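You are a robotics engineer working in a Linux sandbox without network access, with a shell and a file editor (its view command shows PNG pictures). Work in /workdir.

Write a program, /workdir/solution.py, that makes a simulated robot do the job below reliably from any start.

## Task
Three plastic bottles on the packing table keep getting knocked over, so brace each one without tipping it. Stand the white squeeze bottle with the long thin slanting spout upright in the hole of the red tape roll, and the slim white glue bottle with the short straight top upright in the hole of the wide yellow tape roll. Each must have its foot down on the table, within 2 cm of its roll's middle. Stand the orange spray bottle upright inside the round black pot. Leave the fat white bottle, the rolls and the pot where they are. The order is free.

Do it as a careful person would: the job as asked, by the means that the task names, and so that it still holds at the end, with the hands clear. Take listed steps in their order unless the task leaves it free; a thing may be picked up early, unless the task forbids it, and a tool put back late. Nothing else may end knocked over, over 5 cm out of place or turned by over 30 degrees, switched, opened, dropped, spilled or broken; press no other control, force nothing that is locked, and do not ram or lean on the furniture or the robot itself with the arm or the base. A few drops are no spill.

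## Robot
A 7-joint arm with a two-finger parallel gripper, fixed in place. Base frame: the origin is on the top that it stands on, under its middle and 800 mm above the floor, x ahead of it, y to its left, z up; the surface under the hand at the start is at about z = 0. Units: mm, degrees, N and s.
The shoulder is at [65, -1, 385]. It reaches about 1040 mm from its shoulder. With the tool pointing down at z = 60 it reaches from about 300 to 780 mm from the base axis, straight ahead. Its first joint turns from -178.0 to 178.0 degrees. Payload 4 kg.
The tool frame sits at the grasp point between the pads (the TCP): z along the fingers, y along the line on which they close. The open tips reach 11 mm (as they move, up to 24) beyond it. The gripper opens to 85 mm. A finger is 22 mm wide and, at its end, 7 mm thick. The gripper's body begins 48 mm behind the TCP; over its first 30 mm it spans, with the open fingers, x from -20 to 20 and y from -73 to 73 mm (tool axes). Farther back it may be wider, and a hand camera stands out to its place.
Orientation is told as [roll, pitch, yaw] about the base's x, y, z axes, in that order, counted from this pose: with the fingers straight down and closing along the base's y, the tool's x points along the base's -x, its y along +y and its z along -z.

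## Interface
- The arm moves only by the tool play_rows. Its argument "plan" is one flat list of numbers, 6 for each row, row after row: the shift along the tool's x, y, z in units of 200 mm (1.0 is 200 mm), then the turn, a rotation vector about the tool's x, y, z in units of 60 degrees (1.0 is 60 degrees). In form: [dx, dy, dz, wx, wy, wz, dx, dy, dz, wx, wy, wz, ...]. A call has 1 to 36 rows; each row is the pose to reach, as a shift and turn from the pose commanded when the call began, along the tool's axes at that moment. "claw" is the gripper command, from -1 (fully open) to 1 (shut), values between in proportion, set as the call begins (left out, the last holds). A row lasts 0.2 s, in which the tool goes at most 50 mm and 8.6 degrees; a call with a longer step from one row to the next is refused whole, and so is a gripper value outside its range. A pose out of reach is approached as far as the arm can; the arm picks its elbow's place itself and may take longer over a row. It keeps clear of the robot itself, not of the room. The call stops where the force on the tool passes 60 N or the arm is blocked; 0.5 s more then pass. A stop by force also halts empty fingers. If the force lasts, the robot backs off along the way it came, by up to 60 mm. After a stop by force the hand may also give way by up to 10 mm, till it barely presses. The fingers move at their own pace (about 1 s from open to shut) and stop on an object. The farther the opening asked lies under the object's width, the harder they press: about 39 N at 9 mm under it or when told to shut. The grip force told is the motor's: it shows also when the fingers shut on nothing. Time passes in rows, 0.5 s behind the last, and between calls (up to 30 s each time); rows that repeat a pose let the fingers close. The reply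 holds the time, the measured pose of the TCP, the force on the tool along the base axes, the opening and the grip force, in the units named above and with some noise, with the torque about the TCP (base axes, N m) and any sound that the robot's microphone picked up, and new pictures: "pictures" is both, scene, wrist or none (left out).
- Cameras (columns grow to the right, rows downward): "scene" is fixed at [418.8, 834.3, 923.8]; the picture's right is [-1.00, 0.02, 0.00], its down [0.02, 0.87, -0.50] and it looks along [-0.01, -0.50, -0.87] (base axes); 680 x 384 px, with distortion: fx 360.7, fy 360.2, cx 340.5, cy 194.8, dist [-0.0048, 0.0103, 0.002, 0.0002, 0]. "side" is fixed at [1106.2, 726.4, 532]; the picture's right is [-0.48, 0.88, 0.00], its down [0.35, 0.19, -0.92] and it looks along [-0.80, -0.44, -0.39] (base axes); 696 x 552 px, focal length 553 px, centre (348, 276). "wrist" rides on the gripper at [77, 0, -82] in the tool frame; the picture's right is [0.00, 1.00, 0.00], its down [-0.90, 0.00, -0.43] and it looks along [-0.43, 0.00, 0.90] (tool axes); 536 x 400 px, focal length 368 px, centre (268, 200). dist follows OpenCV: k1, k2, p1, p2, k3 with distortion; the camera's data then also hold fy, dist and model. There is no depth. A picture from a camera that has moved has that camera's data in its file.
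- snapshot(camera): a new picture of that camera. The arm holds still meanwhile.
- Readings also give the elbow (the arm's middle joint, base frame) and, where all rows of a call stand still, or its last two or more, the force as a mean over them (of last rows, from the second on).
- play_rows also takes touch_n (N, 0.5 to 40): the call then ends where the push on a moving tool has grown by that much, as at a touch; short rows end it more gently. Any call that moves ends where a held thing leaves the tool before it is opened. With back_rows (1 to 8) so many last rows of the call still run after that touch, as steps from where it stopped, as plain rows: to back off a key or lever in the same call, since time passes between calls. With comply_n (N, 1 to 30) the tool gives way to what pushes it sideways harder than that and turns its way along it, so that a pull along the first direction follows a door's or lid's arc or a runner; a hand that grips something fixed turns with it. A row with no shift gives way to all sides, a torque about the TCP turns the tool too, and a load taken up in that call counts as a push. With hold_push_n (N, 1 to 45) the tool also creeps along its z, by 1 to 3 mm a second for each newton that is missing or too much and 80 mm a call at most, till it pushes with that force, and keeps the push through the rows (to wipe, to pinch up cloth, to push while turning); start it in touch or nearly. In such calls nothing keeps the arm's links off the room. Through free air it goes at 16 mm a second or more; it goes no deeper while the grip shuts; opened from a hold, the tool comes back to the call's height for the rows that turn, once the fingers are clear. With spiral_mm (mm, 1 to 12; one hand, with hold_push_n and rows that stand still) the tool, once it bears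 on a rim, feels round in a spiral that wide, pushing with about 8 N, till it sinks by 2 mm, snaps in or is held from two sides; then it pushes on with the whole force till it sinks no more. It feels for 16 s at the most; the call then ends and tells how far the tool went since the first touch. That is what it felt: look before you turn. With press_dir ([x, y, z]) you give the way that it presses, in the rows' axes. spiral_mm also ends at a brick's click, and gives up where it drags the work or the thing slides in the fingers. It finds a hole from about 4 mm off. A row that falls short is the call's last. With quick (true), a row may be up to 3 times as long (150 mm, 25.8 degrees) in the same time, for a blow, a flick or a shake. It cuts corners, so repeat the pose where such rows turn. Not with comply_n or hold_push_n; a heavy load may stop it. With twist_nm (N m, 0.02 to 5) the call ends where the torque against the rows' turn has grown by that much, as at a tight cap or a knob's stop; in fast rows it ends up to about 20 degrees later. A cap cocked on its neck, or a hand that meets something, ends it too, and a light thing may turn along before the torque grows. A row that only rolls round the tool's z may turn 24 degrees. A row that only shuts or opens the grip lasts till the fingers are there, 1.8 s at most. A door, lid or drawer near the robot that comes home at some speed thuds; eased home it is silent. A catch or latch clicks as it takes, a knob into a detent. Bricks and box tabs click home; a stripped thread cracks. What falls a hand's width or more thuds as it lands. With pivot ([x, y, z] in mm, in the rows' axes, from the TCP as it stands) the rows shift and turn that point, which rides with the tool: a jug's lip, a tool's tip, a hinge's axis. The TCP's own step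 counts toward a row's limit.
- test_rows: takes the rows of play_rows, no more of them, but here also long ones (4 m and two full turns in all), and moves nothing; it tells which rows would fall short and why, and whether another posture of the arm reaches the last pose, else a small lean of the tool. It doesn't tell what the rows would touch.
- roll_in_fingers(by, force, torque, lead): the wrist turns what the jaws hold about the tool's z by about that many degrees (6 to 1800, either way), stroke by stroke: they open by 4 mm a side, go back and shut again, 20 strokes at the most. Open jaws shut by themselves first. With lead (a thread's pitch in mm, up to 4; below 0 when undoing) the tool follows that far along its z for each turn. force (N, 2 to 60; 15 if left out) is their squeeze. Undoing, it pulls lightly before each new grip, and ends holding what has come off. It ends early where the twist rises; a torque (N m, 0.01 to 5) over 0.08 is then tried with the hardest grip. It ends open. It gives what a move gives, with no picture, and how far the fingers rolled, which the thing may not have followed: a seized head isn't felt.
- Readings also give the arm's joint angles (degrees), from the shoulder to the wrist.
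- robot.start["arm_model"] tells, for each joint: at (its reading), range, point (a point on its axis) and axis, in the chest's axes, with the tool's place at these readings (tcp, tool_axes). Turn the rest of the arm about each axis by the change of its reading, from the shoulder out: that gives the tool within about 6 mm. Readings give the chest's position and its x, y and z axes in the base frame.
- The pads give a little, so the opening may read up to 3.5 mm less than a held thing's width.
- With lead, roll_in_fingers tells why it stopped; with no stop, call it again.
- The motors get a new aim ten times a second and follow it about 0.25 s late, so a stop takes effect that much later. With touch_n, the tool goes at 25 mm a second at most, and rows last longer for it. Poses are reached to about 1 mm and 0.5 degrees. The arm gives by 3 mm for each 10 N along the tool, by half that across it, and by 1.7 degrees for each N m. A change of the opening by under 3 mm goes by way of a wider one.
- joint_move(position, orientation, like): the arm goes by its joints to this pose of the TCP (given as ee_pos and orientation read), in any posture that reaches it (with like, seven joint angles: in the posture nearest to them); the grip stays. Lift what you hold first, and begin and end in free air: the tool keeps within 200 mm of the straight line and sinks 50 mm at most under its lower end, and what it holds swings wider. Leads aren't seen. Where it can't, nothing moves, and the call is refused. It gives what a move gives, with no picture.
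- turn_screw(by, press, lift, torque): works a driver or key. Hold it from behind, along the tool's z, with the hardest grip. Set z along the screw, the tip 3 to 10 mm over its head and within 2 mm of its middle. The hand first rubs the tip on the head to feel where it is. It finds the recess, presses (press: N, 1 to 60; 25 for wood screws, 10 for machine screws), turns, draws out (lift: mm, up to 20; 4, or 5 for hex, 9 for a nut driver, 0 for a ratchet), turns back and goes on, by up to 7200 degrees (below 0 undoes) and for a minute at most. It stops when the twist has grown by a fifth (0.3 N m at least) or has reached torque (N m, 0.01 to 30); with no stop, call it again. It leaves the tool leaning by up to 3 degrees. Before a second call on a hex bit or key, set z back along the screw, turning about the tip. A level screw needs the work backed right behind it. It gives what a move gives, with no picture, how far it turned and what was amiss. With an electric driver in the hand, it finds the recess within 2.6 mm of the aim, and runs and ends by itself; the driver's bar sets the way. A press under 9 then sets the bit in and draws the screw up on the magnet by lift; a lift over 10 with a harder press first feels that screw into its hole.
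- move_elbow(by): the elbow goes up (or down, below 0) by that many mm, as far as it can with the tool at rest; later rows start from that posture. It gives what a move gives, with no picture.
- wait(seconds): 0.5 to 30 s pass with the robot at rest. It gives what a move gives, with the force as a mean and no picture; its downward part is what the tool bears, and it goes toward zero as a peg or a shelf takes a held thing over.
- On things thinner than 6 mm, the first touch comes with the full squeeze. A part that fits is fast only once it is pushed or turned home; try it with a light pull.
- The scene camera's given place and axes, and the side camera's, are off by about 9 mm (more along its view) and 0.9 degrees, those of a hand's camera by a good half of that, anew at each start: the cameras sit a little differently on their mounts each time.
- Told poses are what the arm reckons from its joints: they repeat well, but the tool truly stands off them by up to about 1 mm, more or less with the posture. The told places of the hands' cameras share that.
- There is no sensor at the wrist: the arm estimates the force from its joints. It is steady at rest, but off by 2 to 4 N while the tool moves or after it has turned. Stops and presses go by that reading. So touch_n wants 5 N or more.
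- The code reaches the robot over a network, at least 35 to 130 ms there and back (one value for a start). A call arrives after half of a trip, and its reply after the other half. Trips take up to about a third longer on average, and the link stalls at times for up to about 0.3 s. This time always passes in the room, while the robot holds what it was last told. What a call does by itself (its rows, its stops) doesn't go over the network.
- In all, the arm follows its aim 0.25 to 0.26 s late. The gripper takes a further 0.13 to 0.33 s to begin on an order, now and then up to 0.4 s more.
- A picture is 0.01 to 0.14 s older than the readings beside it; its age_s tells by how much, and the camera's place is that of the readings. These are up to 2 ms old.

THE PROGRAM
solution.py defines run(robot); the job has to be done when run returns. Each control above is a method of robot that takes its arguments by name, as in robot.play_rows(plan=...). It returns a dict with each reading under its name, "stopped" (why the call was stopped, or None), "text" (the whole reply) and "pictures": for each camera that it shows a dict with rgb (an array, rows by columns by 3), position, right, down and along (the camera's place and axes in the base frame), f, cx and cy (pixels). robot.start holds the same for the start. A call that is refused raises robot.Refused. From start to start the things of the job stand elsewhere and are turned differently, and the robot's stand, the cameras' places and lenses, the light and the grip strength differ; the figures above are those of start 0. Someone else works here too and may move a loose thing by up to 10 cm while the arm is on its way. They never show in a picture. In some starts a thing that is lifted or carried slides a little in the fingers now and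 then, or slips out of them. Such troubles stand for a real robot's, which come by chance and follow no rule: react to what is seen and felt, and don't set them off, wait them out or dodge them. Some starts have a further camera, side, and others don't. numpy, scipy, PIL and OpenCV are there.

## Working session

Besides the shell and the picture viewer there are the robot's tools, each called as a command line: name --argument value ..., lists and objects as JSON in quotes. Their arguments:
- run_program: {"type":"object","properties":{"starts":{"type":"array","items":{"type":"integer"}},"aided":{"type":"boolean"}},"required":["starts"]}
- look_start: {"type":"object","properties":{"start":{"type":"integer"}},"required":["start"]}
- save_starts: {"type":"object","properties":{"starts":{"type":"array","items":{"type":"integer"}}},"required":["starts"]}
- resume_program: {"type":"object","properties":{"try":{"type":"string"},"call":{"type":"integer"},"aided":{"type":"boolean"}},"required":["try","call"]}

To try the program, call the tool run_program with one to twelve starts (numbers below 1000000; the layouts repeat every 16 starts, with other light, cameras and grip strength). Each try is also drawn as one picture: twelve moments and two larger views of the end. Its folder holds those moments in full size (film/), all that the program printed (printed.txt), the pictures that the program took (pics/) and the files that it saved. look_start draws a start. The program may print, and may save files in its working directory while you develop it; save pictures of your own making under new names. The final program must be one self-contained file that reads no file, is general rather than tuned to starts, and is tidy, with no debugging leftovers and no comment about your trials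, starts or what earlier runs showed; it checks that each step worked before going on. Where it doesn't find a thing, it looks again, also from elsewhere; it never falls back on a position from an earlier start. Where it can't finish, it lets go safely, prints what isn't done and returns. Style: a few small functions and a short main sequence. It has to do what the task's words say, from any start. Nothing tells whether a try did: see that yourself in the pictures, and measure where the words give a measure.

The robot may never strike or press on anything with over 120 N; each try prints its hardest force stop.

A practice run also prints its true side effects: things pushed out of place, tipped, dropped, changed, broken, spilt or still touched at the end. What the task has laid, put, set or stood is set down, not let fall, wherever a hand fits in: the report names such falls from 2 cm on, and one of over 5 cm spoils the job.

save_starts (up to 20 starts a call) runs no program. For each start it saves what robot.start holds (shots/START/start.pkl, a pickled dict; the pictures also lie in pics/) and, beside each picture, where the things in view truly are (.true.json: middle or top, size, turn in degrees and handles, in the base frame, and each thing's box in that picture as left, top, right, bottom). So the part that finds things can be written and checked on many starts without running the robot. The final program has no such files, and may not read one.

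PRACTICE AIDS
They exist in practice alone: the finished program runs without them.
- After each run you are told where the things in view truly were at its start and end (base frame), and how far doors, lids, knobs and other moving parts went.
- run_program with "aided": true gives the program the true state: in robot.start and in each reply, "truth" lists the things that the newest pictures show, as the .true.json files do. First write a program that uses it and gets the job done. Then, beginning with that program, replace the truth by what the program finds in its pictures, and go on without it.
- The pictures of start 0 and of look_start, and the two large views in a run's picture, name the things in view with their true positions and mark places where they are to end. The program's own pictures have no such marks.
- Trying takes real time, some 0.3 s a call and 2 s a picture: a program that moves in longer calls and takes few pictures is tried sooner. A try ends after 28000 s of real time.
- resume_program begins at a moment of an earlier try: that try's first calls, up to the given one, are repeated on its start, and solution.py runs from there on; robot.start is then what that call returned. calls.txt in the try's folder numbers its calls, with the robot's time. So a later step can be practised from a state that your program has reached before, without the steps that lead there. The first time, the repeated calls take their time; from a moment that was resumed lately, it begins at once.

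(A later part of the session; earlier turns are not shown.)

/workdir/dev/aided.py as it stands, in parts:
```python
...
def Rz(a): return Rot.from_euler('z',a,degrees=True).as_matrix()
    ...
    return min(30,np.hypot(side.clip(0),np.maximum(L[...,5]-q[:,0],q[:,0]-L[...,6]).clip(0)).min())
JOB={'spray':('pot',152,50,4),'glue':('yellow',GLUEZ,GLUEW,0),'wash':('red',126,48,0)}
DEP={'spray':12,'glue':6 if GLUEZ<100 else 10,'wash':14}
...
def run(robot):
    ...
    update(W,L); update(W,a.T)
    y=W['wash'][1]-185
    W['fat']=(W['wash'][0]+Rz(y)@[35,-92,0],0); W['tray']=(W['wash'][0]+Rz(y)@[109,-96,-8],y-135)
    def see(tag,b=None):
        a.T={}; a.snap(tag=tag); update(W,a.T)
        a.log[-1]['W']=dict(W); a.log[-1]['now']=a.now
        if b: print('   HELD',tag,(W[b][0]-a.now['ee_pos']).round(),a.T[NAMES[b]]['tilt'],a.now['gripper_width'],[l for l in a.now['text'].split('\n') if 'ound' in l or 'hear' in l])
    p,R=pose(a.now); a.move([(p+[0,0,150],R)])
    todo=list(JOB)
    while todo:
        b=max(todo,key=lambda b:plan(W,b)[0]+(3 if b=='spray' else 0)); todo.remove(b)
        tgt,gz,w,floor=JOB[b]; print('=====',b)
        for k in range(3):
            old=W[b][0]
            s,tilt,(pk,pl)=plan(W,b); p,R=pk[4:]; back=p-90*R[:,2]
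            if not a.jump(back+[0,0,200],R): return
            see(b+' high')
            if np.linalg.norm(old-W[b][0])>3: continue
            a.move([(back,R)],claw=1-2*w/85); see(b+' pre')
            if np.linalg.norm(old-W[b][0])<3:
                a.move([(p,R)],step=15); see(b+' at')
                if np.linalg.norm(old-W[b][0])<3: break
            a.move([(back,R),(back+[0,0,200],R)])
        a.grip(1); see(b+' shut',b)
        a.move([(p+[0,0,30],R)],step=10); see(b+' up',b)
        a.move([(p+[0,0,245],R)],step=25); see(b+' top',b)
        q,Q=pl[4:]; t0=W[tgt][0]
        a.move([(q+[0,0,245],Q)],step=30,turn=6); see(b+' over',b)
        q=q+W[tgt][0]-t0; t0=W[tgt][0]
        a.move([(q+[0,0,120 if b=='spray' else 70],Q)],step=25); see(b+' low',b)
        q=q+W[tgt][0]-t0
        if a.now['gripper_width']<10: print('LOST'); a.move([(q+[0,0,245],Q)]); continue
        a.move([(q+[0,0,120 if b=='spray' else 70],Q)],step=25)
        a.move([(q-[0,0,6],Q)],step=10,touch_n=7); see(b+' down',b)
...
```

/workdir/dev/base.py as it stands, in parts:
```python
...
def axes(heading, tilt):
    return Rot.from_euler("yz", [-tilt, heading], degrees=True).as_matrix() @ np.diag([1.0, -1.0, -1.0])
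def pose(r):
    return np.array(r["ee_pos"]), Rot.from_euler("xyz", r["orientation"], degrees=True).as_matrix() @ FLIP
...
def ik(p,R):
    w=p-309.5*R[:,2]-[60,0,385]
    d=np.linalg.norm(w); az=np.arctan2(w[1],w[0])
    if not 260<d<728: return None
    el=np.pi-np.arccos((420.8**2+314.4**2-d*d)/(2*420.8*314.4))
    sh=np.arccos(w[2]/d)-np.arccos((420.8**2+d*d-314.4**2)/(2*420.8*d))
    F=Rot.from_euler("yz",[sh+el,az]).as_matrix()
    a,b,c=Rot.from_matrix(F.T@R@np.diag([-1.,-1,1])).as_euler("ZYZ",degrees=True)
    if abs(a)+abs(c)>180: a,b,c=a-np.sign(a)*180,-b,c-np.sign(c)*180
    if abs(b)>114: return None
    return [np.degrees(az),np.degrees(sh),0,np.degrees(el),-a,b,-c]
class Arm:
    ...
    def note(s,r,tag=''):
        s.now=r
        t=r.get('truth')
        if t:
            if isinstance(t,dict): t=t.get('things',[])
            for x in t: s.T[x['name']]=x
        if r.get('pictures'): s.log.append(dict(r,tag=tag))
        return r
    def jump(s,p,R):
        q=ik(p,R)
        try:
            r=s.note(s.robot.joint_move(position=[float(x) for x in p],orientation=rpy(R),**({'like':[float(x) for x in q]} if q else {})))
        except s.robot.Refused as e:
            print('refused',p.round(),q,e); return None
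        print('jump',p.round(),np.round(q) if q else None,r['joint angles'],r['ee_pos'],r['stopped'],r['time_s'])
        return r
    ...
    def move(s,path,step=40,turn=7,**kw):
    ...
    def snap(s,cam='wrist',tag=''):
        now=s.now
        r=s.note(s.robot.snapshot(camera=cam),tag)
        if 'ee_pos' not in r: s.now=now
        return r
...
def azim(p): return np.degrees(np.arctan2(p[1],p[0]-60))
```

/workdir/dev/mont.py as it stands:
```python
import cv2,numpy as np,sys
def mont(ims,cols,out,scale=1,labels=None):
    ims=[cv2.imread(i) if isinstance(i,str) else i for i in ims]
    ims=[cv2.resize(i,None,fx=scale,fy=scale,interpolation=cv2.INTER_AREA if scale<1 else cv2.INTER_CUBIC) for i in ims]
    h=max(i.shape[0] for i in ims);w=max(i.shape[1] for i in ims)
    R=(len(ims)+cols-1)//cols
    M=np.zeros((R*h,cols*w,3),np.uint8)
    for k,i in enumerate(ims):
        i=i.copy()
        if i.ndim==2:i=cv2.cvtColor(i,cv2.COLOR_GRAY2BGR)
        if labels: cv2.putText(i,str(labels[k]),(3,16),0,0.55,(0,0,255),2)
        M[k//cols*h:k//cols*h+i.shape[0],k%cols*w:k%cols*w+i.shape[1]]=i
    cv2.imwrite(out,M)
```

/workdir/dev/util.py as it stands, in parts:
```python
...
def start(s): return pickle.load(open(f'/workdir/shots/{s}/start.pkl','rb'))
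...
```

run_program --starts '[0,1,3]' --aided true

```text
start 0: the program crashed; ended at 36 s after 20 calls; force stops 0; side effects: spray bottle is still touched; picture: runs/004_start0/film.png
truly, at the start (base frame, mm): wash bottle middle [454.0, 670.0, 102.0], turned 5.0 degrees; packing table middle [1053.0, 545.0, -400.0], turned -135.0 degrees; glue bottle middle [767.0, 197.0, 68.0], turned 61.0 degrees; small spray bottle middle [612.0, 169.0, 112.0], turned 133.0 degrees; tape roll middle [231.0, 405.0, 24.0], turned -135.0 degrees; slop pot middle [198.0, 247.0, 50.0], turned -120.0 degrees
truly, at the end (base frame, mm): wash bottle middle [454.0, 670.0, 102.0], turned 5.0 degrees; packing table middle [1053.0, 545.0, -400.0], turned -135.0 degrees; glue bottle middle [767.0, 197.0, 68.0], turned 61.0 degrees; small spray bottle middle [302.0, 230.0, 325.0], turned 175.0 degrees; small spray bottle trigger middle [333.0, 227.0, 392.0], turned to -0.0 degrees (shut 0.0, open 20.0); hand coder middle [404.0, 148.0, 103.0], turned -135.0 degrees; slop pot middle [198.0, 247.0, 50.0], turned -120.0 degrees; tape roll middle [231.0, 405.0, 24.0], turned -135.0 degrees; roll of packing tape middle [441.0, 407.0, 25.0], turned -135.0 degrees
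truly, parts that move: small spray bottle trigger turns from 0 (shut) to 20 (open) degrees: -0 at the start, -0 to -0 on the way, -0 at the end
0. ,  19.7,  30. ])]
plan wash -14.3 70 [array([-10. , -60. ,  11.6,   8.1]), array([ -4., -40.,  30.,  30.])]
===== spray
plan spray -11.5 70 [array([ -6.9, -65. ,  30. ,   8.5]), array([ -4.2, -50. ,  30. ,  30. ])]
jump [541. 246. 387.] [  58.   44.    0.   84. -115.  -89.   49.] [58.4, 43.8, 0.4, 84.4, -115.3, -88.6, 49.5] [541.3, 245.3, 387.0] None 19.9
move [541. 246. 187.] [542.2, 245.2, 186.8] [58.6, 65.2, 0.8, 84.4, -113.7, -80.3, 29.5] F [-1.6, 0.5, 3.3] w 50.5 0.2 None 21.8
move [599. 183. 156.] [598.7, 183.5, 156.2] [51.5, 67.4, 3.8, 87.3, -107.0, -72.0, 27.1] F [-2.1, 1.0, 2.7] w 50.5 0.0 None 23.9
grip 1 32.3 38.8 [-2.5, 1.4, 3.8] None
   HELD spray shut [   8.   -9. -156.] 0 32.3 []
move [599. 183. 186.] [598.7, 183.1, 187.1] [51.3, 63.6, 3.6, 88.9, -107.3, -72.8, 29.3] F [-0.6, 0.1, 3.2] w 32.7 21.2 None 27.4
   HELD spray up [   8.   -8. -187.] 0 32.7 []
move [599. 183. 401.] [598.2, 184.4, 400.2] [50.3, 41.1, 1.6, 87.2, -110.6, -81.7, 52.2] F [-0.4, 0.6, -1.8] w 32.7 38.6 None 29.9
   moved spray [606. 175.   0.] [606. 176. 212.] tilt 0 yaw 312.0
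   HELD spray top [   8.   -8. -188.] 0 32.7 []
move [187. 245. 405.] [283.1, 230.8, 402.3] [80.7, 18.7, -29.9, 137.1, -113.9, -88.9, 21.2] F [-1.7, -0.2, -2.4] w 32.7 39.0 None 32.9
   moved spray [606. 176. 212.] [294. 231. 212.] tilt 0 yaw 355.0
   HELD spray over [  10.   -0. -190.] 0 32.7 []
move [187. 245. 280.] [283.5, 230.7, 402.0] [80.6, 18.7, -29.9, 137.0, -113.9, -88.9, 21.3] F [-2.3, 0.4, -1.8] w 32.7 38.9 None 33.8
   HELD spray low [  10.    0. -190.] 1 32.7 []
move [187. 245. 280.] [283.5, 230.7, 402.0] [80.6, 18.7, -29.9, 137.0, -113.9, -88.9, 21.3] F [-2.7, 0.7, -1.8] w 32.7 38.7 None 34.7
Traceback (most recent call last):
  File "solution.py", line 176, in run
    a.move([(q-[0,0,6],Q)],step=10,touch_n=7); see(b+' down',b)
    ~~~~~~^^^^^^^^^^^^^^^^^^^^^^^^^^^^^^^^^^^
  File "solution.py", line 54, in move
    r=s.note(s.robot.play_rows(plan=plan.tolist(),**kw))
             ~~~~~~~~~~~~~~~~~^^^^^^^^^^^^^^^^^^^^^^^^^
Refused: row 1 steps farther than a row can; nothing moved

start 1: the program crashed; ended at 33 s after 20 calls; force stops 0; side effects: spray bottle is still touched; picture: runs/004_start1/film.png
truly, at the start (base frame, mm): wash bottle middle [454.0, 812.0, 102.0], turned 5.0 degrees; packing table middle [1053.0, 686.0, -400.0], turned -135.0 degrees; glue bottle middle [774.0, 79.0, 68.0], turned 125.0 degrees; small spray bottle middle [747.0, 372.0, 112.0], turned 159.0 degrees; slop pot middle [199.0, 286.0, 50.0], turned -98.0 degrees; hand coder middle [404.0, 289.0, 103.0], turned -135.0 degrees; tape roll middle [279.0, 646.0, 24.0], turned -135.0 degrees
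truly, at the end (base frame, mm): wash bottle middle [454.0, 812.0, 102.0], turned 5.0 degrees; packing table middle [1053.0, 686.0, -400.0], turned -135.0 degrees; glue bottle middle [774.0, 79.0, 68.0], turned 125.0 degrees; small spray bottle middle [278.0, 299.0, 320.0], turned -171.0 degrees; small spray bottle trigger middle [308.0, 304.0, 388.0], turned to -0.0 degrees (shut 0.0, open 20.0); hand coder middle [404.0, 289.0, 103.0], turned -135.0 degrees; slop pot middle [199.0, 286.0, 50.0], turned -98.0 degrees; roll of packing tape middle [462.0, 384.0, 25.0], turned -135.0 degrees
truly, parts that move: small spray bottle trigger turns from 0 (shut) to 20 (open) degrees: -0 at the start, -0 to -0 on the way, -0 at the end
-35. ,   6.1,   8. ]), array([-3.,  0., 30., 30.])]
===== spray
plan spray -11.2 70 [array([ -6.6, -50. ,  30. ,   8.5]), array([ -4.2, -50. ,  30. ,  30. ])]
jump [650. 410. 387.] [  58.   52.    0.   67. -103.  -71.   65.] [57.2, 51.7, -2.0, 67.5, -101.7, -72.3, 64.9] [649.7, 409.7, 387.4] None 15.2
move [650. 410. 187.] [649.6, 410.6, 186.1] [58.9, 70.3, 1.5, 68.1, -97.0, -67.4, 44.6] F [4.6, -1.0, 1.9] w 50.4 0.1 None 17.0
move [729. 379. 156.] [729.1, 378.1, 155.5] [51.8, 75.7, 3.0, 60.6, -93.9, -61.3, 47.4] F [3.7, -1.3, 1.3] w 50.4 0.1 None 19.2
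grip 1 32.5 36.5 [4.1, -0.4, 2.0] None
   HELD spray shut [  10.   -5. -156.] 0 32.5 []
move [729. 379. 186.] [727.9, 378.9, 185.9] [51.5, 72.4, 2.2, 61.6, -94.9, -62.1, 50.1] F [5.8, 0.7, -1.9] w 32.5 36.6 None 22.3
   moved spray [739. 374.   0.] [738. 375.  29.] tilt 0 yaw 338.0
   HELD spray up [  10.   -4. -157.] 0 32.5 []
move [729. 379. 401.] [728.6, 379.1, 401.3] [50.0, 53.5, -1.1, 60.6, -101.3, -66.2, 71.8] F [3.7, -0.7, -4.2] w 32.5 37.0 None 24.9
   moved spray [738. 375.  29.] [739. 374. 245.] tilt 0 yaw 339.0
   HELD spray top [  10.   -5. -156.] 0 32.5 []
move [188. 283. 405.] [270.6, 298.0, 404.0] [86.8, 18.9, -24.6, 135.4, -105.3, -84.2, 25.5] F [3.0, 1.8, -4.9] w 32.5 36.6 None 29.0
   moved spray [739. 374. 245.] [283. 300. 247.] tilt 0 yaw 8.0
   HELD spray over [  12.    2. -157.] 0 32.5 []
move [188. 283. 280.] [270.7, 298.0, 403.6] [86.7, 18.9, -24.6, 135.3, -105.3, -84.2, 25.5] F [3.0, 1.7, -4.8] w 32.5 36.8 None 29.8
   HELD spray low [  12.    2. -157.] 0 32.5 []
move [188. 283. 280.] [270.7, 298.0, 403.7] [86.7, 18.9, -24.6, 135.3, -105.3, -84.2, 25.5] F [3.1, 1.9, -4.7] w 32.5 36.6 None 30.6
Traceback (most recent call last):
  File "solution.py", line 176, in run
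    a.move([(q-[0,0,6],Q)],step=10,touch_n=7); see(b+' down',b)
    ~~~~~~^^^^^^^^^^^^^^^^^^^^^^^^^^^^^^^^^^^
  File "solution.py", line 54, in move
    r=s.note(s.robot.play_rows(plan=plan.tolist(),**kw))
             ~~~~~~~~~~~~~~~~~^^^^^^^^^^^^^^^^^^^^^^^^^
Refused: row 1 steps farther than a row can; nothing moved

start 3: the program crashed; ended at 66 s after 39 calls; force stops 0; side effects: spray bottle is still touched; picture: runs/004_start3/film.png
truly, at the start (base frame, mm): wash bottle middle [489.0, 705.0, 102.0], turned 5.0 degrees; packing table middle [1089.0, 580.0, -400.0], turned -135.0 degrees; glue bottle middle [958.0, 80.0, 68.0], turned -149.0 degrees; small spray bottle middle [891.0, 454.0, 112.0], turned 143.0 degrees; slop pot top [242.0, 211.0, 4.0], turned -116.0 degrees; hand coder middle [439.0, 183.0, 103.0], turned -135.0 degrees; roll of packing tape middle [445.0, 318.0, 25.0], turned -135.0 degrees; slop pot middle [242.0, 211.0, 50.0], turned -116.0 degrees; tape roll middle [285.0, 540.0, 24.0], turned -135.0 degrees; alcohol bottle middle [544.0, 615.0, 103.0], turned -135.0 degrees
truly, at the end (base frame, mm): wash bottle middle [465.0, 737.0, 102.0], turned -1.0 degrees; packing table middle [1089.0, 580.0, -400.0], turned -135.0 degrees; glue bottle middle [446.0, 316.0, 68.0], turned 167.0 degrees; small spray bottle middle [431.0, 275.0, 290.0], turned 118.0 degrees; slop pot top [242.0, 211.0, 4.0], turned -116.0 degrees; small spray bottle trigger middle [440.0, 248.0, 359.0], turned to -0.0 degrees (shut 0.0, open 20.0); hand coder middle [439.0, 183.0, 103.0], turned -135.0 degrees; roll of packing tape middle [445.0, 318.0, 25.0], turned -135.0 degrees; slop pot middle [242.0, 211.0, 50.0], turned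 -116.0 degrees; tape roll middle [285.0, 540.0, 24.0], turned -135.0 degrees; alcohol bottle middle [511.0, 641.0, 103.0], turned -141.0 degrees
truly, parts that move: small spray bottle trigger turns from 0 (shut) to 20 (open) degrees: -0 at the start, -0 to -0 on the way, -0 at the end
3.] [389.4, 385.2, 133.5] [104.6, 102.6, 93.7, 65.2, -39.0, 88.9, -92.2] F [-0.7, 0.7, 0.4] w 85.1 0.1 None 38.9
   HELD glue back [  57.  -69. -134.] 0 85.1 []
move [390. 385. 333.] [390.7, 384.4, 332.1] [104.2, 86.5, 102.5, 66.3, -27.6, 93.9, -77.4] F [-1.0, 0.4, 1.7] w 85.1 0.2 None 41.3
plan spray -14.0 82 [array([-8.8,  5. , 18.7,  5. ]), array([ -4.2, -50. ,  30. ,  30. ])]
plan wash -14.4 67 [array([-10.7, -55. ,  12.5,   5.9]), array([ -3.5, -20. ,  30. ,  30. ])]
===== spray
plan spray -14.0 82 [array([-8.8,  5. , 18.7,  5. ]), array([ -4.2, -50. ,  30. ,  30. ])]
jump [801. 402. 366.] [ 25.  52.   0.  87.  13. -41.  -9.] [25.2, 51.9, 0.1, 86.6, 13.6, -41.3, -9.2] [801.0, 402.5, 365.5] None 51.2
move [801. 402. 166.] [800.6, 402.7, 167.3] [25.5, 74.8, 0.4, 80.2, 10.4, -57.4, -4.8] F [-1.4, 2.6, 0.9] w 50.5 0.0 None 53.5
move [874. 452. 154.] [873.6, 452.2, 153.5] [26.4, 83.5, 0.0, 55.0, 11.8, -41.1, -7.9] F [-0.7, 2.9, -0.2] w 50.5 0.0 None 55.5
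grip 1 32.7 24.0 [-1.1, 1.3, 0.7] None
   HELD spray shut [  10.    8. -154.] 0 32.7 []
move [874. 452. 184.] [868.8, 449.3, 154.0] [26.3, 81.7, -0.3, 57.3, 12.2, -39.7, -8.1] F [-2.4, 2.1, 0.0] w 32.7 23.1 stopped in row 3: the arm was blocked; the commanded pose is now the measured one 59.2
   moved spray [884. 460.   0.] [878. 457.   0.] tilt 1 yaw 323.0
   HELD spray up [   9.    8. -154.] 1 32.7 []
move [874. 452. 399.] [853.7, 442.5, 171.7] [25.3, 74.6, -2.5, 63.7, 14.2, -31.5, -8.6] F [-0.7, 2.4, -4.4] w 32.7 23.9 stopped in row 8: the arm was blocked; the commanded pose is now the measured one 61.2
   moved spray [878. 457.   0.] [859. 449.   2.] tilt 3 yaw 323.0
   HELD spray top [   6.    7. -170.] 3 32.7 []
Traceback (most recent call last):
  File "solution.py", line 170, in run
    a.move([(q+[0,0,245],Q)],step=30,turn=6); see(b+' over',b)
    ~~~~~~^^^^^^^^^^^^^^^^^^^^^^^^^^^^^^^^^^
  File "solution.py", line 54, in move
    r=s.note(s.robot.play_rows(plan=plan.tolist(),**kw))
             ~~~~~~~~~~~~~~~~~^^^^^^^^^^^^^^^^^^^^^^^^^
Refused: row 1 steps farther than a row can; nothing moved
```

```bash
cd /workdir; cut -c1-260 runs/004_start3/printed.txt | head -36; tail -5 runs/004_start0/calls.txt | cut -c1-400
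```

```text
move [369. 309. 489.] [369.1, 308.7, 490.0] [40.6, 17.1, -6.1, 70.8, 1.6, 92.0, 133.7] F [1.0, 0.3, -1.2] w 85.1 0.1 None 1.4
plan spray -14.0 82 [array([-8.8,  5. , 18.7,  5. ]), array([ -4.2, -50. ,  30. ,  30. ])]
plan glue -10.6 64 [array([-4.3,  0. , 30. , 12.6]), array([ -6.2, -90. ,  19.7,  30. ])]
plan wash -14.4 67 [array([-10.7, -55. ,  12.5,   5.9]), array([ -3.5, -20. ,  30. ,  30. ])]
===== glue
plan glue -10.6 64 [array([-4.3,  0. , 30. , 12.6]), array([ -6.2, -90. ,  19.7,  30. ])]
jump [872.  72. 324.] [  5.  47.   0.  86.  -0. -17.  -0.] [5.3, 46.8, 0.4, 86.2, 0.1, -17.3, -0.3] [872.4, 72.2, 324.1] None 13.4
move [872.  72. 124.] [870.8, 72.5, 125.0] [5.2, 68.4, 0.4, 84.2, 0.1, -36.5, -0.6] F [5.4, 4.9, -2.0] w 85.1 0.1 None 15.2
move [953.  80.  85.] [952.4, 79.8, 83.2] [5.1, 79.8, 0.5, 59.7, 1.1, -23.3, -1.0] F [5.5, 5.0, -3.2] w 85.1 0.0 None 17.4
grip 1 59.1 23.5 [5.4, 3.7, -4.0] None
   HELD glue shut [  6.   2. -83.] 0 59.1 []
move [953.  80. 115.] [952.5, 79.7, 113.9] [5.1, 76.2, 0.4, 61.9, 1.0, -21.8, -0.9] F [5.1, 4.8, -4.9] w 59.1 22.7 None 20.7
   moved glue [958.  82.   0.] [959.  81.  30.] tilt 0 yaw -146.0
   HELD glue up [  6.   1. -84.] 0 59.1 []
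move [953.  80. 330.] [952.8, 77.5, 331.7] [4.7, 55.2, -0.3, 64.8, 1.1, -4.1, -1.3] F [6.7, 4.9, -5.0] w 58.7 23.2 None 23.9
   moved glue [959.  81.  30.] [960.  79. 246.] tilt 1 yaw -143.0
   HELD glue top [  7.   2. -86.] 1 58.7 []
move [442. 322. 330.] [441.2, 322.3, 327.5] [102.5, 88.6, 104.7, 79.0, -30.9, 82.2, -69.8] F [5.3, 3.1, -4.9] w 58.4 22.5 None 28.4
   moved glue [960.  79. 246.] [445. 317. 241.] tilt 2 yaw 165.0
   HELD glue over [  4.  -5. -86.] 2 58.4 []
move [442. 322. 155.] [441.3, 321.4, 154.3] [102.8, 103.3, 95.8, 77.9, -41.4, 79.2, -81.0] F [5.7, 2.3, -4.7] w 58.1 21.3 None 30.6
   moved glue [445. 317. 241.] [445. 316.  61.] tilt 1 yaw 166.0
   HELD glue low [  4.  -5. -93.] 1 58.1 []
move [442. 322. 155.] [441.2, 322.1, 153.3] [102.9, 103.5, 95.8, 77.8, -41.4, 79.1, -81.6] F [6.1, 3.2, -5.7] w 58.1 21.4 None 32.2
move [442. 322.  79.] [441.6, 322.3, 93.4] [102.3, 107.7, 92.0, 74.4, -43.5, 78.3, -87.5] F [0.5, 0.3, 0.1] w 58.1 21.2 stopped in row 8: the force on the tool changed by as much as was asked; the commanded pose now lies on the row's line, as far along as the 
   moved glue [445. 316.  61.] [445. 317.   0.] tilt 1 yaw 166.0
   HELD glue down [  3.  -5. -93.] 1 58.1 []
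grip -1.0 85.1 0.0 [-0.5, 0.7, 1.2] None
move [390. 385. 133.] [389.4, 385.2, 133.5] [104.6, 102.6, 93.7, 65.2, -39.0, 88.9, -92.2] F [-0.7, 0.7, 0.4] w 85.1 0.1 None 38.9
   HELD glue back [  57.  -69. -134.] 0 85.1 []
move [390. 385. 333.] [390.7, 384.4, 332.1] [104.2, 86.5, 102.5, 66.3, -27.6, 93.9, -77.4] F [-1.0, 0.4, 1.7] w 85.1 0.2 None 41.3
plan spray -14.0 82 [array([-8.8,  5. , 18.7,  5. ]), array([ -4.2, -50. ,  30. ,  30. ])]
plan wash -14.4 67 [array([-10.7, -55. ,  12.5,   5.9]), array([ -3.5, -20. ,  30. ,  30. ])]
===== spray
plan spray -14.0 82 [array([-8.8,  5. , 18.7,  5. ]), array([ -4.2, -50. ,  30. ,  30. ])]
jump [801. 402. 366.] [ 25.  52.   0.  87.  13. -41.  -9.] [25.2, 51.9, 0.1, 86.6, 13.6, -41.3, -9.2] [801.0, 402.5, 365.5] None 51.2
15 33.0 s snapshot
16 33.8 s play_rows
17 33.9 s snapshot
18 34.7 s play_rows
19 35.5 s play_rows
```

View /workdir/runs/004_start3/film.png

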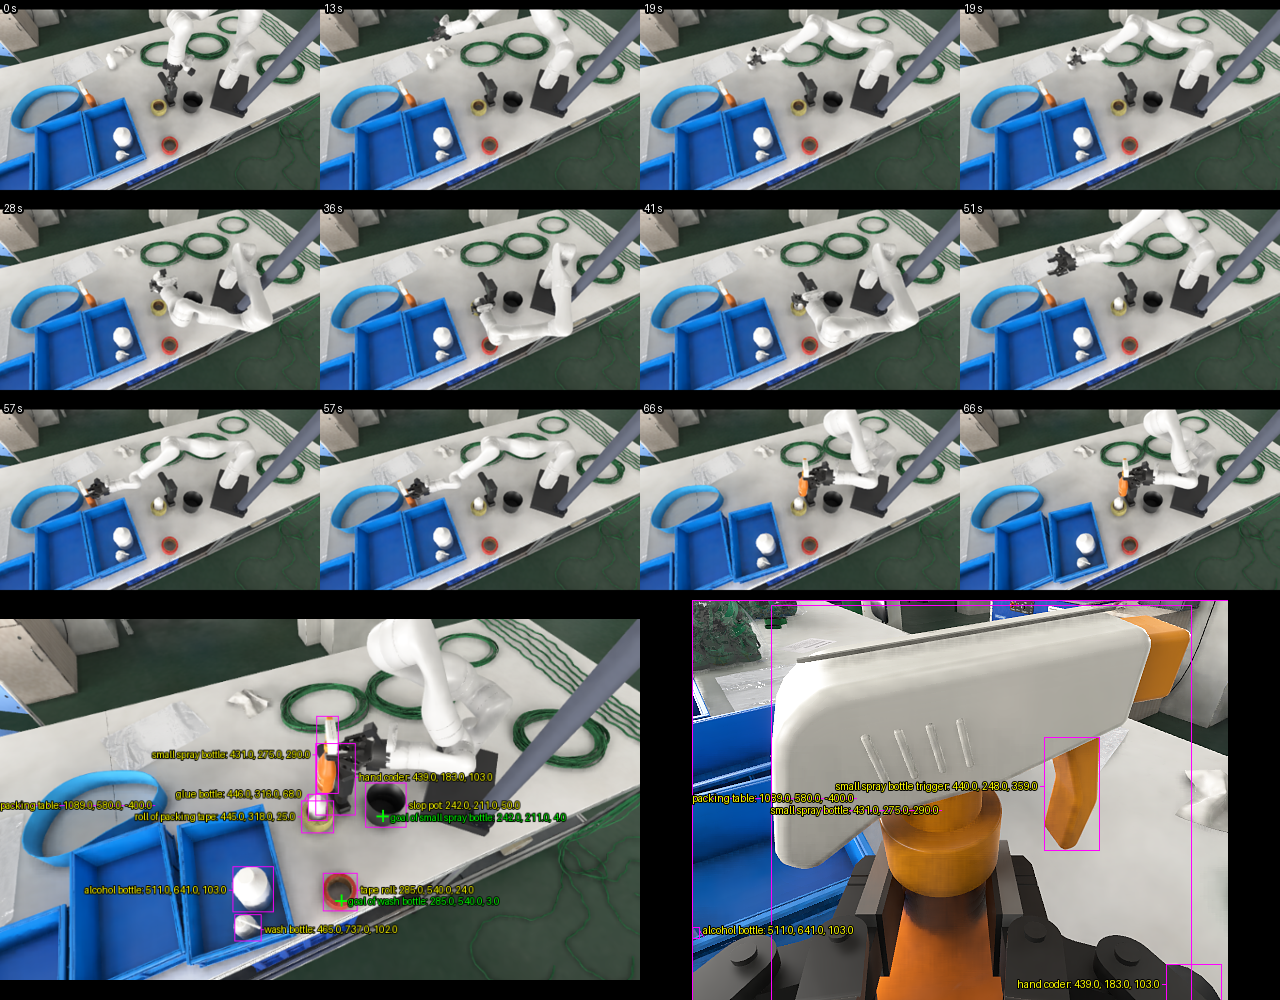

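```bash
cd /workdir; cat runs/004_start3/calls.txt | sed -n 26,40p; head -12 runs/004_start0/calls.txt; python - <<'E'
s=open('dev/base.py').read()
s=s.replace("260<d<728","330<d<728")
open('dev/base.py','w').write(s)
E
(cat dev/base.py; cat <<'E'
def run(robot):
    a=Arm(robot); p,R=pose(a.now)
    for dz in (0,5,10,15,20,30,40,60,90,130,170,170,170):
        r=a.move([(p+[0,0,dz],R)],step=5,pictures='wrist')
        t=a.T['small spray bottle'];print('    ',t['centre'],t['foot_top_z'],t['tilt'],r['ft_torque'])
    print(r['text'],list(r))
    print(robot.test_rows(plan=[0,0,2,0,0,0]))
    print(robot.test_rows(plan=[0,0,-.2,0,0,0]))
E
) > solution.py
```

```text
26 51.2 s joint_move
27 51.2 s snapshot
28 53.5 s play_rows
29 53.6 s snapshot
30 55.5 s play_rows
31 55.6 s snapshot
32 57.5 s play_rows
33 57.5 s snapshot
34 59.2 s play_rows
35 59.2 s snapshot
36 61.2 s play_rows
37 61.3 s snapshot
38 66.2 s play_rows
1 1.4 s play_rows
2 19.9 s joint_move
3 20.0 s snapshot
4 21.8 s play_rows
5 21.9 s snapshot
6 23.9 s play_rows
7 24.0 s snapshot
8 25.9 s play_rows
9 26.0 s snapshot
10 27.4 s play_rows
11 27.5 s snapshot
12 29.9 s play_rows
```

resume_program --try "004_start3" --call 32 --aided true

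```text
start 3: the program ran to its end; ended at 93 s after 15 calls; force stops 0; side effects: spray bottle is still touched; picture: runs/005_start3/film.png
truly, at the start (base frame, mm): wash bottle middle [489.0, 705.0, 102.0], turned 5.0 degrees; packing table middle [1089.0, 580.0, -400.0], turned -135.0 degrees; glue bottle middle [958.0, 80.0, 68.0], turned -149.0 degrees; small spray bottle middle [891.0, 454.0, 112.0], turned 143.0 degrees; slop pot top [242.0, 211.0, 4.0], turned -116.0 degrees; hand coder middle [439.0, 183.0, 103.0], turned -135.0 degrees; roll of packing tape middle [445.0, 318.0, 25.0], turned -135.0 degrees; slop pot middle [242.0, 211.0, 50.0], turned -116.0 degrees; tape roll middle [285.0, 540.0, 24.0], turned -135.0 degrees; alcohol bottle middle [544.0, 615.0, 103.0], turned -135.0 degrees
truly, at the end (base frame, mm): wash bottle middle [489.0, 705.0, 102.0], turned 5.0 degrees; packing table middle [1089.0, 580.0, -400.0], turned -135.0 degrees; glue bottle middle [446.0, 316.0, 68.0], turned 167.0 degrees; small spray bottle middle [889.0, 455.0, 260.0], turned 143.0 degrees; slop pot top [242.0, 211.0, 4.0], turned -116.0 degrees; small spray bottle trigger middle [913.0, 436.0, 328.0], turned to -0.0 degrees (shut 0.0, open 20.0); sorting tray middle [619.0, 612.0, 58.0], turned -135.0 degrees; wide blue belt middle [1136.0, 586.0, 39.0], turned -135.0 degrees; alcohol bottle middle [544.0, 615.0, 103.0], turned -135.0 degrees; sorting tray middle [817.0, 796.0, 58.0], turned -135.0 degrees
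truly, parts that move: small spray bottle trigger turns from 0 (shut) to 20 (open) degrees: -0 at the start, -0 to -0 on the way, -0 at the end
foot_top_z': [146.0, 372.0]}, {'name': 'slop pot', 'top': [242.0, 211.0, 4.0], 'size': [80.0, 80.0], 'yaw': -116.0}, {'name': 'small spray bottle trigger', 'centre': [913.0, 436.0, 327.0], 'handles': [[919.0, 432.0, 322.0]], 'moves': 'turns', 'axis': [0.6, 0.8, 0.01], 'pivot': [910.0, 438.0, 350.0], 'now': -0.0, 'shut_open': [0.0, 20.0]}, {'name': 'sorting tray', 'centre': [619.0, 612.0, 58.0], 'size': [270.0, 400.0, 115.0], 'yaw': -135.0, 'tilt': 0, 'foot_top_z': [0.0, 115.0]}, {'name': 'wide blue belt', 'centre': [1136.0, 586.0, 39.0], 'size': [413.0, 302.0, 78.0], 'yaw': -135.0, 'tilt': 0, 'foot_top_z': [0.0, 78.0]}, {'name': 'alcohol bottle', 'centre': [544.0, 615.0, 103.0], 'size': [94.0, 94.0, 190.0], 'yaw': -135.0, 'tilt': 0, 'foot_top_z': [8.0, 198.0]}, {'name': 'sorting tray', 'centre': [817.0, 796.0, 58.0], 'size': [260.0, 400.0, 115.0], 'yaw': -135.0, 'tilt': 0, 'foot_top_z': [0.0, 115.0]}], 'pictures': {}}
{'stopped': None, 'text': 'every row is in reach', 'every row is in reach': '', 'truth': [{'name': 'wash bottle', 'centre': [489.0, 705.0, 102.0], 'size': [96.0, 56.0, 188.0], 'yaw': 5.0, 'tilt': 0, 'foot_top_z': [8.0, 196.0]}, {'name': 'packing table', 'centre': [1089.0, 580.0, -400.0], 'size': [4652.0, 1239.0, 800.0], 'yaw': -135.0, 'tilt': 0, 'foot_top_z': [-800.0, 0.0]}, {'name': 'glue bottle', 'centre': [446.0, 316.0, 68.0], 'size': [60.0, 60.0, 135.0], 'yaw': 167.0, 'tilt': 0, 'foot_top_z': [0.0, 135.0]}, {'name': 'small spray bottle', 'centre': [889.0, 455.0, 259.0], 'size': [99.0, 52.0, 225.0], 'yaw': 143.0, 'tilt': 1, 'foot_top_z': [147.0, 372.0]}, {'name': 'slop pot', 'top': [242.0, 211.0, 4.0], 'size': [80.0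, 80.0], 'yaw': -116.0}, {'name': 'small spray bottle trigger', 'centre': [913.0, 436.0, 327.0], 'handles': [[919.0, 432.0, 322.0]], 'moves': 'turns', 'axis': [0.6, 0.8, 0.01], 'pivot': [910.0, 438.0, 350.0], 'now': -0.0, 'shut_open': [0.0, 20.0]}, {'name': 'sorting tray', 'centre': [619.0, 612.0, 58.0], 'size': [270.0, 400.0, 115.0], 'yaw': -135.0, 'tilt': 0, 'foot_top_z': [0.0, 115.0]}, {'name': 'wide blue belt', 'centre': [1136.0, 586.0, 39.0], 'size': [413.0, 302.0, 78.0], 'yaw': -135.0, 'tilt': 0, 'foot_top_z': [0.0, 78.0]}, {'name': 'alcohol bottle', 'centre': [544.0, 615.0, 103.0], 'size': [94.0, 94.0, 190.0], 'yaw': -135.0, 'tilt': 0, 'foot_top_z': [8.0, 198.0]}, {'name': 'sorting tray', 'centre': [817.0, 796.0, 58.0], 'size': [260.0, 400.0, 115.0], 'yaw': -135.0, 'tilt': 0, 'foot_top_z': [0.0, 115.0]}], 'pictures': {}}
```

resume_program --try "004_start0" --call 8 --aided true

```text
start 0: the program ran to its end; ended at 45 s after 15 calls; force stops 0; side effects: spray bottle is still touched; picture: runs/006_start0/film.png
truly, at the start (base frame, mm): wash bottle middle [454.0, 670.0, 102.0], turned 5.0 degrees; packing table middle [1053.0, 545.0, -400.0], turned -135.0 degrees; glue bottle middle [767.0, 197.0, 68.0], turned 61.0 degrees; small spray bottle middle [612.0, 169.0, 112.0], turned 133.0 degrees; tape roll middle [231.0, 405.0, 24.0], turned -135.0 degrees; slop pot middle [198.0, 247.0, 50.0], turned -120.0 degrees
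truly, at the end (base frame, mm): wash bottle middle [454.0, 670.0, 102.0], turned 5.0 degrees; packing table middle [1053.0, 545.0, -400.0], turned -135.0 degrees; glue bottle middle [767.0, 197.0, 68.0], turned 61.0 degrees; small spray bottle middle [612.0, 169.0, 265.0], turned 133.0 degrees; small spray bottle trigger middle [633.0, 147.0, 333.0], turned to -0.0 degrees (shut 0.0, open 20.0); hand coder middle [404.0, 148.0, 103.0], turned -135.0 degrees; roll of packing tape middle [441.0, 407.0, 25.0], turned -135.0 degrees
truly, parts that move: small spray bottle trigger turns from 0 (shut) to 20 (open) degrees: -0 at the start, -0 to -0 on the way, -0 at the end
elbow', "joints allow a turn about the tool's z of", 'chest position', 'chest axes', 'truth', 'pictures']
{'stopped': None, 'text': 'every row is in reach', 'every row is in reach': '', 'truth': [{'name': 'wash bottle', 'centre': [454.0, 670.0, 102.0], 'size': [96.0, 56.0, 188.0], 'yaw': 5.0, 'tilt': 0, 'foot_top_z': [8.0, 196.0]}, {'name': 'packing table', 'centre': [1053.0, 545.0, -400.0], 'size': [4652.0, 1239.0, 800.0], 'yaw': -135.0, 'tilt': 0, 'foot_top_z': [-800.0, 0.0]}, {'name': 'glue bottle', 'centre': [767.0, 197.0, 68.0], 'size': [60.0, 60.0, 135.0], 'yaw': 61.0, 'tilt': 0, 'foot_top_z': [0.0, 135.0]}, {'name': 'small spray bottle', 'centre': [612.0, 170.0, 265.0], 'size': [99.0, 52.0, 225.0], 'yaw': 133.0, 'tilt': 0, 'foot_top_z': [153.0, 378.0]}, {'name': 'small spray bottle trigger', 'centre': [633.0, 147.0, 333.0], 'handles': [[637.0, 142.0, 328.0]], 'moves': 'turns', 'axis': [0.74, 0.68, 0.0], 'pivot': [630.0, 150.0, 356.0], 'now': -0.0, 'shut_open': [0.0, 20.0]}, {'name': 'hand coder', 'centre': [404.0, 148.0, 103.0], 'size': [50.0, 222.0, 205.0], 'yaw': -135.0, 'tilt': 0, 'foot_top_z':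 [0.0, 205.0]}, {'name': 'roll of packing tape', 'centre': [441.0, 407.0, 25.0], 'size': [110.0, 110.0, 50.0], 'yaw': -135.0, 'tilt': 0, 'foot_top_z': [0.0, 50.0]}], 'pictures': {}}
{'stopped': None, 'text': 'every row is in reach', 'every row is in reach': '', 'truth': [{'name': 'wash bottle', 'centre': [454.0, 670.0, 102.0], 'size': [96.0, 56.0, 188.0], 'yaw': 5.0, 'tilt': 0, 'foot_top_z': [8.0, 196.0]}, {'name': 'packing table', 'centre': [1053.0, 545.0, -400.0], 'size': [4652.0, 1239.0, 800.0], 'yaw': -135.0, 'tilt': 0, 'foot_top_z': [-800.0, 0.0]}, {'name': 'glue bottle', 'centre': [767.0, 197.0, 68.0], 'size': [60.0, 60.0, 135.0], 'yaw': 61.0, 'tilt': 0, 'foot_top_z': [0.0, 135.0]}, {'name': 'small spray bottle', 'centre': [612.0, 169.0, 265.0], 'size': [99.0, 52.0, 225.0], 'yaw': 133.0, 'tilt': 0, 'foot_top_z': [153.0, 378.0]}, {'name': 'small spray bottle trigger', 'centre': [633.0, 147.0, 333.0], 'handles': [[637.0, 142.0, 328.0]], 'moves': 'turns', 'axis': [0.74, 0.68, 0.0], 'pivot': [630.0, 150.0, 356.0], 'now': -0.0, 'shut_open': [0.0, 20.0]}, {'name': 'hand coder', 'centre': [404.0, 148.0, 103.0], 'size': [50.0, 222.0, 205.0], 'yaw': -135.0, 'tilt': 0, 'foot_top_z': [0.0, 205.0]}, {'name': 'roll of packing tape', 'centre': [441.0, 407.0, 25.0], 'size': [110.0, 110.0, 50.0], 'yaw': -135.0, 'tilt': 0, 'foot_top_z': [0.0, 50.0]}], 'pictures': {}}
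```

```bash
cd /workdir; for d in $(ls -td runs/* | head -2); do echo $d; head -26 $d/printed.txt | cut -c1-220; done
```

```text
runs/006_start0
move [599. 184. 156.] [598.7, 184.1, 155.8] [51.5, 67.4, 3.8, 87.3, -107.0, -72.0, 27.1] F [-2.4, 1.5, 4.3] w 32.3 38.7 None 26.7
     [612.0, 169.0, 112.0] [0.0, 225.0] 0 [0.13, 0.39, 0.05]
move [599. 184. 161.] [597.6, 183.3, 159.3] [51.4, 66.8, 3.7, 87.7, -107.1, -71.9, 27.3] F [-1.6, 1.7, -2.9] w 32.3 39.4 None 27.7
     [611.0, 169.0, 116.0] [3.0, 228.0] 0 [0.02, 0.29, -0.11]
move [599. 184. 166.] [599.8, 184.7, 167.5] [51.3, 66.0, 3.6, 87.6, -107.2, -72.2, 28.1] F [-1.3, 1.0, -2.2] w 32.3 38.9 None 28.8
     [613.0, 170.0, 124.0] [11.0, 236.0] 0 [0.21, 0.35, -0.08]
move [599. 184. 171.] [598.3, 183.9, 172.2] [51.6, 65.5, 3.8, 88.4, -106.8, -72.3, 28.0] F [-1.8, 1.2, 3.4] w 32.7 0.0 None 29.6
     [612.0, 169.0, 112.0] [0.0, 225.0] 0 [0.13, 0.49, 0.08]
move [599. 184. 176.] [598.8, 183.8, 174.9] [51.4, 65.0, 3.6, 88.3, -107.2, -72.3, 28.2] F [-1.1, 0.9, -2.4] w 32.7 39.1 None 31.2
     [613.0, 169.0, 115.0] [2.0, 228.0] 1 [0.15, 0.52, -0.16]
move [599. 184. 186.] [598.2, 184.4, 185.0] [51.5, 64.0, 3.5, 88.5, -107.4, -73.0, 29.4] F [-1.3, -0.5, -2.5] w 32.7 38.3 None 33.1
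     [612.0, 170.0, 125.0] [12.0, 238.0] 0 [0.07, 0.3, 0.05]
move [599. 184. 196.] [599.0, 184.0, 195.6] [51.3, 62.5, 3.5, 89.4, -107.1, -72.8, 30.0] F [-2.7, 0.6, -1.6] w 32.7 38.7 None 34.4
     [613.0, 169.0, 136.0] [23.0, 248.0] 0 [0.28, 0.34, 0.05]
move [599. 184. 216.] [599.3, 184.1, 215.9] [51.1, 60.2, 3.2, 89.5, -107.8, -73.7, 32.2] F [-0.9, 0.7, -2.2] w 32.7 38.7 None 36.0
     [613.0, 169.0, 156.0] [43.0, 269.0] 1 [0.1, 0.46, -0.15]
move [599. 184. 246.] [597.7, 184.2, 245.7] [51.2, 56.7, 3.0, 90.4, -108.1, -74.8, 34.4] F [-2.0, 0.2, -2.1] w 32.7 39.1 None 37.8
     [612.0, 169.0, 186.0] [73.0, 298.0] 0 [0.23, 0.51, -0.03]
move [599. 184. 286.] [598.8, 184.0, 286.5] [50.9, 52.0, 2.7, 91.0, -108.3, -75.9, 38.5] F [-1.2, 0.5, -3.7] w 32.7 38.2 None 41.0
     [613.0, 169.0, 226.0] [114.0, 339.0] 0 [0.15, 0.24, -0.18]
move [599. 184. 326.] [598.9, 184.0, 326.2] [50.7, 48.0, 2.4, 90.1, -109.3, -78.0, 42.8] F [-1.5, 0.5, -1.1] w 32.7 39.5 None 43.4
     [613.0, 169.0, 266.0] [153.0, 379.0] 0 [0.23, 0.46, -0.11]
move [599. 184. 326.] [599.1, 183.8, 326.1] [50.4, 47.9, 2.2, 89.9, -109.6, -77.9, 43.6] F [-1.7, 0.6, -2.0] w 32.7 39.0 None 44.2
     [613.0, 169.0, 266.0] [153.0, 379.0] 1 [0.2, 0.3, -0.14]
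move [599. 184. 326.] [598.0, 184.4, 325.2] [50.8, 48.3, 2.4, 90.0, -109.3, -78.2, 43.0] F [-1.4, 0.6, -0.4] w 32.7 39.2 None 45.0
     [612.0, 170.0, 265.0] [153.0, 378.0] 0 [0.28, 0.44, -0.17]
runs/005_start3
move [874. 452. 154.] [874.3, 452.0, 153.9] [26.4, 83.6, 0.0, 54.9, 11.8, -41.0, -7.9] F [-1.0, 1.1, 0.5] w 32.7 23.6 None 58.2
     [891.0, 455.0, 113.0] [0.0, 225.0] 0 [-0.41, -0.12, -0.44]
move [874. 452. 159.] [872.9, 451.9, 153.8] [26.4, 83.2, 0.0, 55.4, 11.9, -40.7, -8.0] F [-1.4, 2.2, -4.6] w 32.7 24.2 None 59.2
     [890.0, 455.0, 113.0] [0.0, 225.0] 0 [-0.13, -0.21, -0.43]
move [874. 452. 164.] [872.8, 450.9, 154.1] [26.4, 82.9, 0.0, 55.7, 11.9, -40.6, -8.0] F [-1.0, 2.4, -4.9] w 32.7 23.9 None 60.4
     [890.0, 454.0, 113.0] [0.0, 226.0] 0 [-0.13, -0.09, -0.41]
move [874. 452. 169.] [871.3, 450.3, 154.1] [26.3, 82.5, -0.2, 56.3, 12.0, -40.2, -7.8] F [-1.8, 1.9, 0.3] w 32.7 23.5 stopped in row 3: the arm was blocked; the commanded pose is now the measured one 62.0
     [888.0, 453.0, 113.0] [0.0, 226.0] 1 [0.09, -0.12, -0.44]
move [874. 452. 174.] [871.0, 450.0, 155.8] [26.2, 82.3, -0.3, 56.6, 12.0, -40.5, -7.8] F [-2.1, 1.7, -4.5] w 32.7 24.1 None 63.6
     [888.0, 453.0, 114.0] [2.0, 227.0] 0 [-0.23, -0.08, -0.42]
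move [874. 452. 184.] [868.0, 448.7, 155.2] [26.1, 81.5, -0.7, 57.8, 12.2, -39.7, -7.7] F [-1.0, 2.5, -4.6] w 32.7 23.9 stopped in row 6: the arm was blocked; the commanded pose is now the measured one 65.8
     [884.0, 451.0, 113.0] [0.0, 226.0] 1 [-0.26, -0.11, -0.36]
move [874. 452. 194.] [867.2, 447.7, 155.9] [25.9, 81.1, -1.0, 58.3, 12.3, -39.6, -7.7] F [-1.0, 2.1, -5.2] w 32.7 23.9 stopped in row 8: the arm was blocked; the commanded pose is now the measured one 68.5
     [883.0, 450.0, 114.0] [1.0, 227.0] 1 [-0.08, -0.22, -0.15]
move [874. 452. 214.] [863.4, 447.1, 158.5] [25.8, 79.8, -1.5, 59.8, 12.5, -38.3, -7.4] F [-1.8, 2.0, -6.1] w 32.7 24.2 stopped in row 12: the arm was blocked; the commanded pose is now the measured one 72.0
     [879.0, 449.0, 117.0] [2.0, 231.0] 2 [-0.11, -0.3, -0.53]
move [874. 452. 244.] [862.6, 445.7, 174.4] [25.5, 77.4, -2.1, 61.4, 12.8, -36.8, -7.0] F [-0.7, 2.9, -5.4] w 32.7 23.8 stopped in row 18: the arm was blocked; the commanded pose is now the measured one 76.6
     [878.0, 448.0, 132.0] [18.0, 246.0] 3 [-0.08, -0.08, -0.34]
move [874. 452. 284.] [863.9, 447.5, 209.9] [25.1, 73.6, -3.1, 63.0, 13.3, -34.3, -7.2] F [-1.4, 2.5, -5.0] w 32.7 24.0 stopped in row 20: the arm was blocked; the commanded pose is now the measured one 81.7
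     [879.0, 450.0, 168.0] [53.0, 282.0] 3 [-0.11, -0.07, -0.34]
move [874. 452. 324.] [867.6, 449.0, 257.2] [24.6, 69.2, -4.1, 63.7, 13.9, -31.1, -7.4] F [-1.1, 2.5, -4.6] w 32.7 24.3 stopped in row 20: the arm was blocked; the commanded pose is now the measured one 86.8
     [883.0, 452.0, 215.0] [101.0, 329.0] 2 [-0.27, -0.2, -0.26]
move [874. 452. 324.] [872.0, 450.4, 286.7] [24.4, 67.5, -4.5, 63.6, 14.0, -31.1, -7.0] F [-1.4, 2.5, -3.3] w 32.7 24.0 stopped in row 14: the arm was blocked; the commanded pose is now the measured one 90.6
     [889.0, 453.0, 245.0] [132.0, 358.0] 0 [-0.41, 0.02, -0.55]
move [874. 452. 324.] [872.1, 451.3, 299.8] [24.4, 66.6, -4.6, 63.7, 13.9, -31.1, -6.8] F [-1.3, 1.8, -4.8] w 32.7 23.9 None 92.8
     [889.0, 454.0, 258.0] [146.0, 371.0] 1 [-0.25, -0.01, -0.5]
```

```bash
cd /workdir/dev; python -c "
from util import *
def ray(c,u,v):
    d=c['along']+c['right']*(u-c['cx'])/c['f']+c['down']*(v-c['cy'])/c['f'];return c['position'],d/np.linalg.norm(d)
R=[ray(start(0)['pictures']['side'],377,229),ray(start(4)['pictures']['scene'],423,306),ray(start(5)['pictures']['side'],(1812-1252)/.9,(802-497)/.9),ray(start(9)['pictures']['scene'],237,110)]
A=sum(np.eye(3)-np.outer(d,d) for p,d in R);b=sum((np.eye(3)-np.outer(d,d))@p for p,d in R);print(np.linalg.solve(A,b))
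"; cd ..; python - <<'E'
s=open('dev/base.py').read()
s=s.replace("if not 330<d<728: return None","if not 300<d<728 or az>1.8: return None")
s+='''
def swing(p0,R0,p1,R1):
    def par(p,R):
        w=p-309.5*R[:,2]; az=azim(w); h=np.degrees(np.arctan2(R[0,1],-R[1,1]))
        return np.array([np.hypot(w[0]-60,w[1]),az,w[2],(h-az+180)%360-180,np.degrees(np.arccos(-R[2,2]))])
    a,b=par(p0,R0),par(p1,R1); out=[]
    for t in np.linspace(0,1,9)[1:]:
        r,az,z,dh,tilt=a+t*(b-a); R=axes(az+dh,tilt)
        out.append((np.array([60+r*np.cos(np.radians(az)),r*np.sin(np.radians(az)),z])+309.5*R[:,2],R))
    return out
'''
open('dev/base.py','w').write(s)
s=open('dev/aided.py').read()
s=s.replace("('pot',152,50,4)","('pot',147,50,4)")
s=s.replace("""        a.move([(p+[0,0,30],R)],step=10); see(b+' up',b)
""","""        if b=='spray':
            d=p-[60,0,p[2]]; r=np.linalg.norm(d); p=p-d/r*max(0,r-860)
        a.move([(p+[0,0,10],R),(p+[0,0,60],R)],step=10); see(b+' up',b)
""")
s=s.replace("a.move([(q+[0,0,245],Q)],step=30,turn=6); see(b+' over',b)","a.move(swing(*pose(a.now),q+[0,0,245],Q),step=30,turn=6); r=a.note(robot.move_elbow(by=400)); print('elbow',r['joint angles'],r['time_s'],r['stopped']); see(b+' over',b)")
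s=s.replace("def run(robot):\n    a=Arm(robot); W={}","def run(robot):\n    a=Arm(robot)\n    try: work(a,robot)\n    except Exception as e: print('ERR',repr(e))\n    pickle.dump(a.log,open('log.pkl','wb')); print(' '*1500)\ndef work(a,robot):\n    W={}")
s=s.replace("""    todo=list(JOB)
""","""    a.snap('scene',tag='scene'); mid=azim(W['coder'][0])+12
    for dh,r,tilt in ((38,330,32),(5,330,32),(-25,430,55),(-3,430,55),(20,430,55)):
        R=axes(mid+dh,tilt); a.jump(np.array([60,0,520])+r*Rz(mid+dh)[:,0],R); see('survey')
    todo=list(JOB)
""")
s=s.replace("[l for l in a.now['text'].split('\\n') if 'ound' in l or 'hear' in l]","{k:v for k,v in a.now.items() if k not in robot.start and k!='truth' and 'joints allow' not in k}")
open('dev/aided.py','w').write(s)
E
(cat dev/base.py dev/lay.py; echo "GLUEZ,GLUEW=82,85"; cat dev/aided.py) > solution.py
```

```text
[-62.97550728 166.88779061 109.23716337]
```

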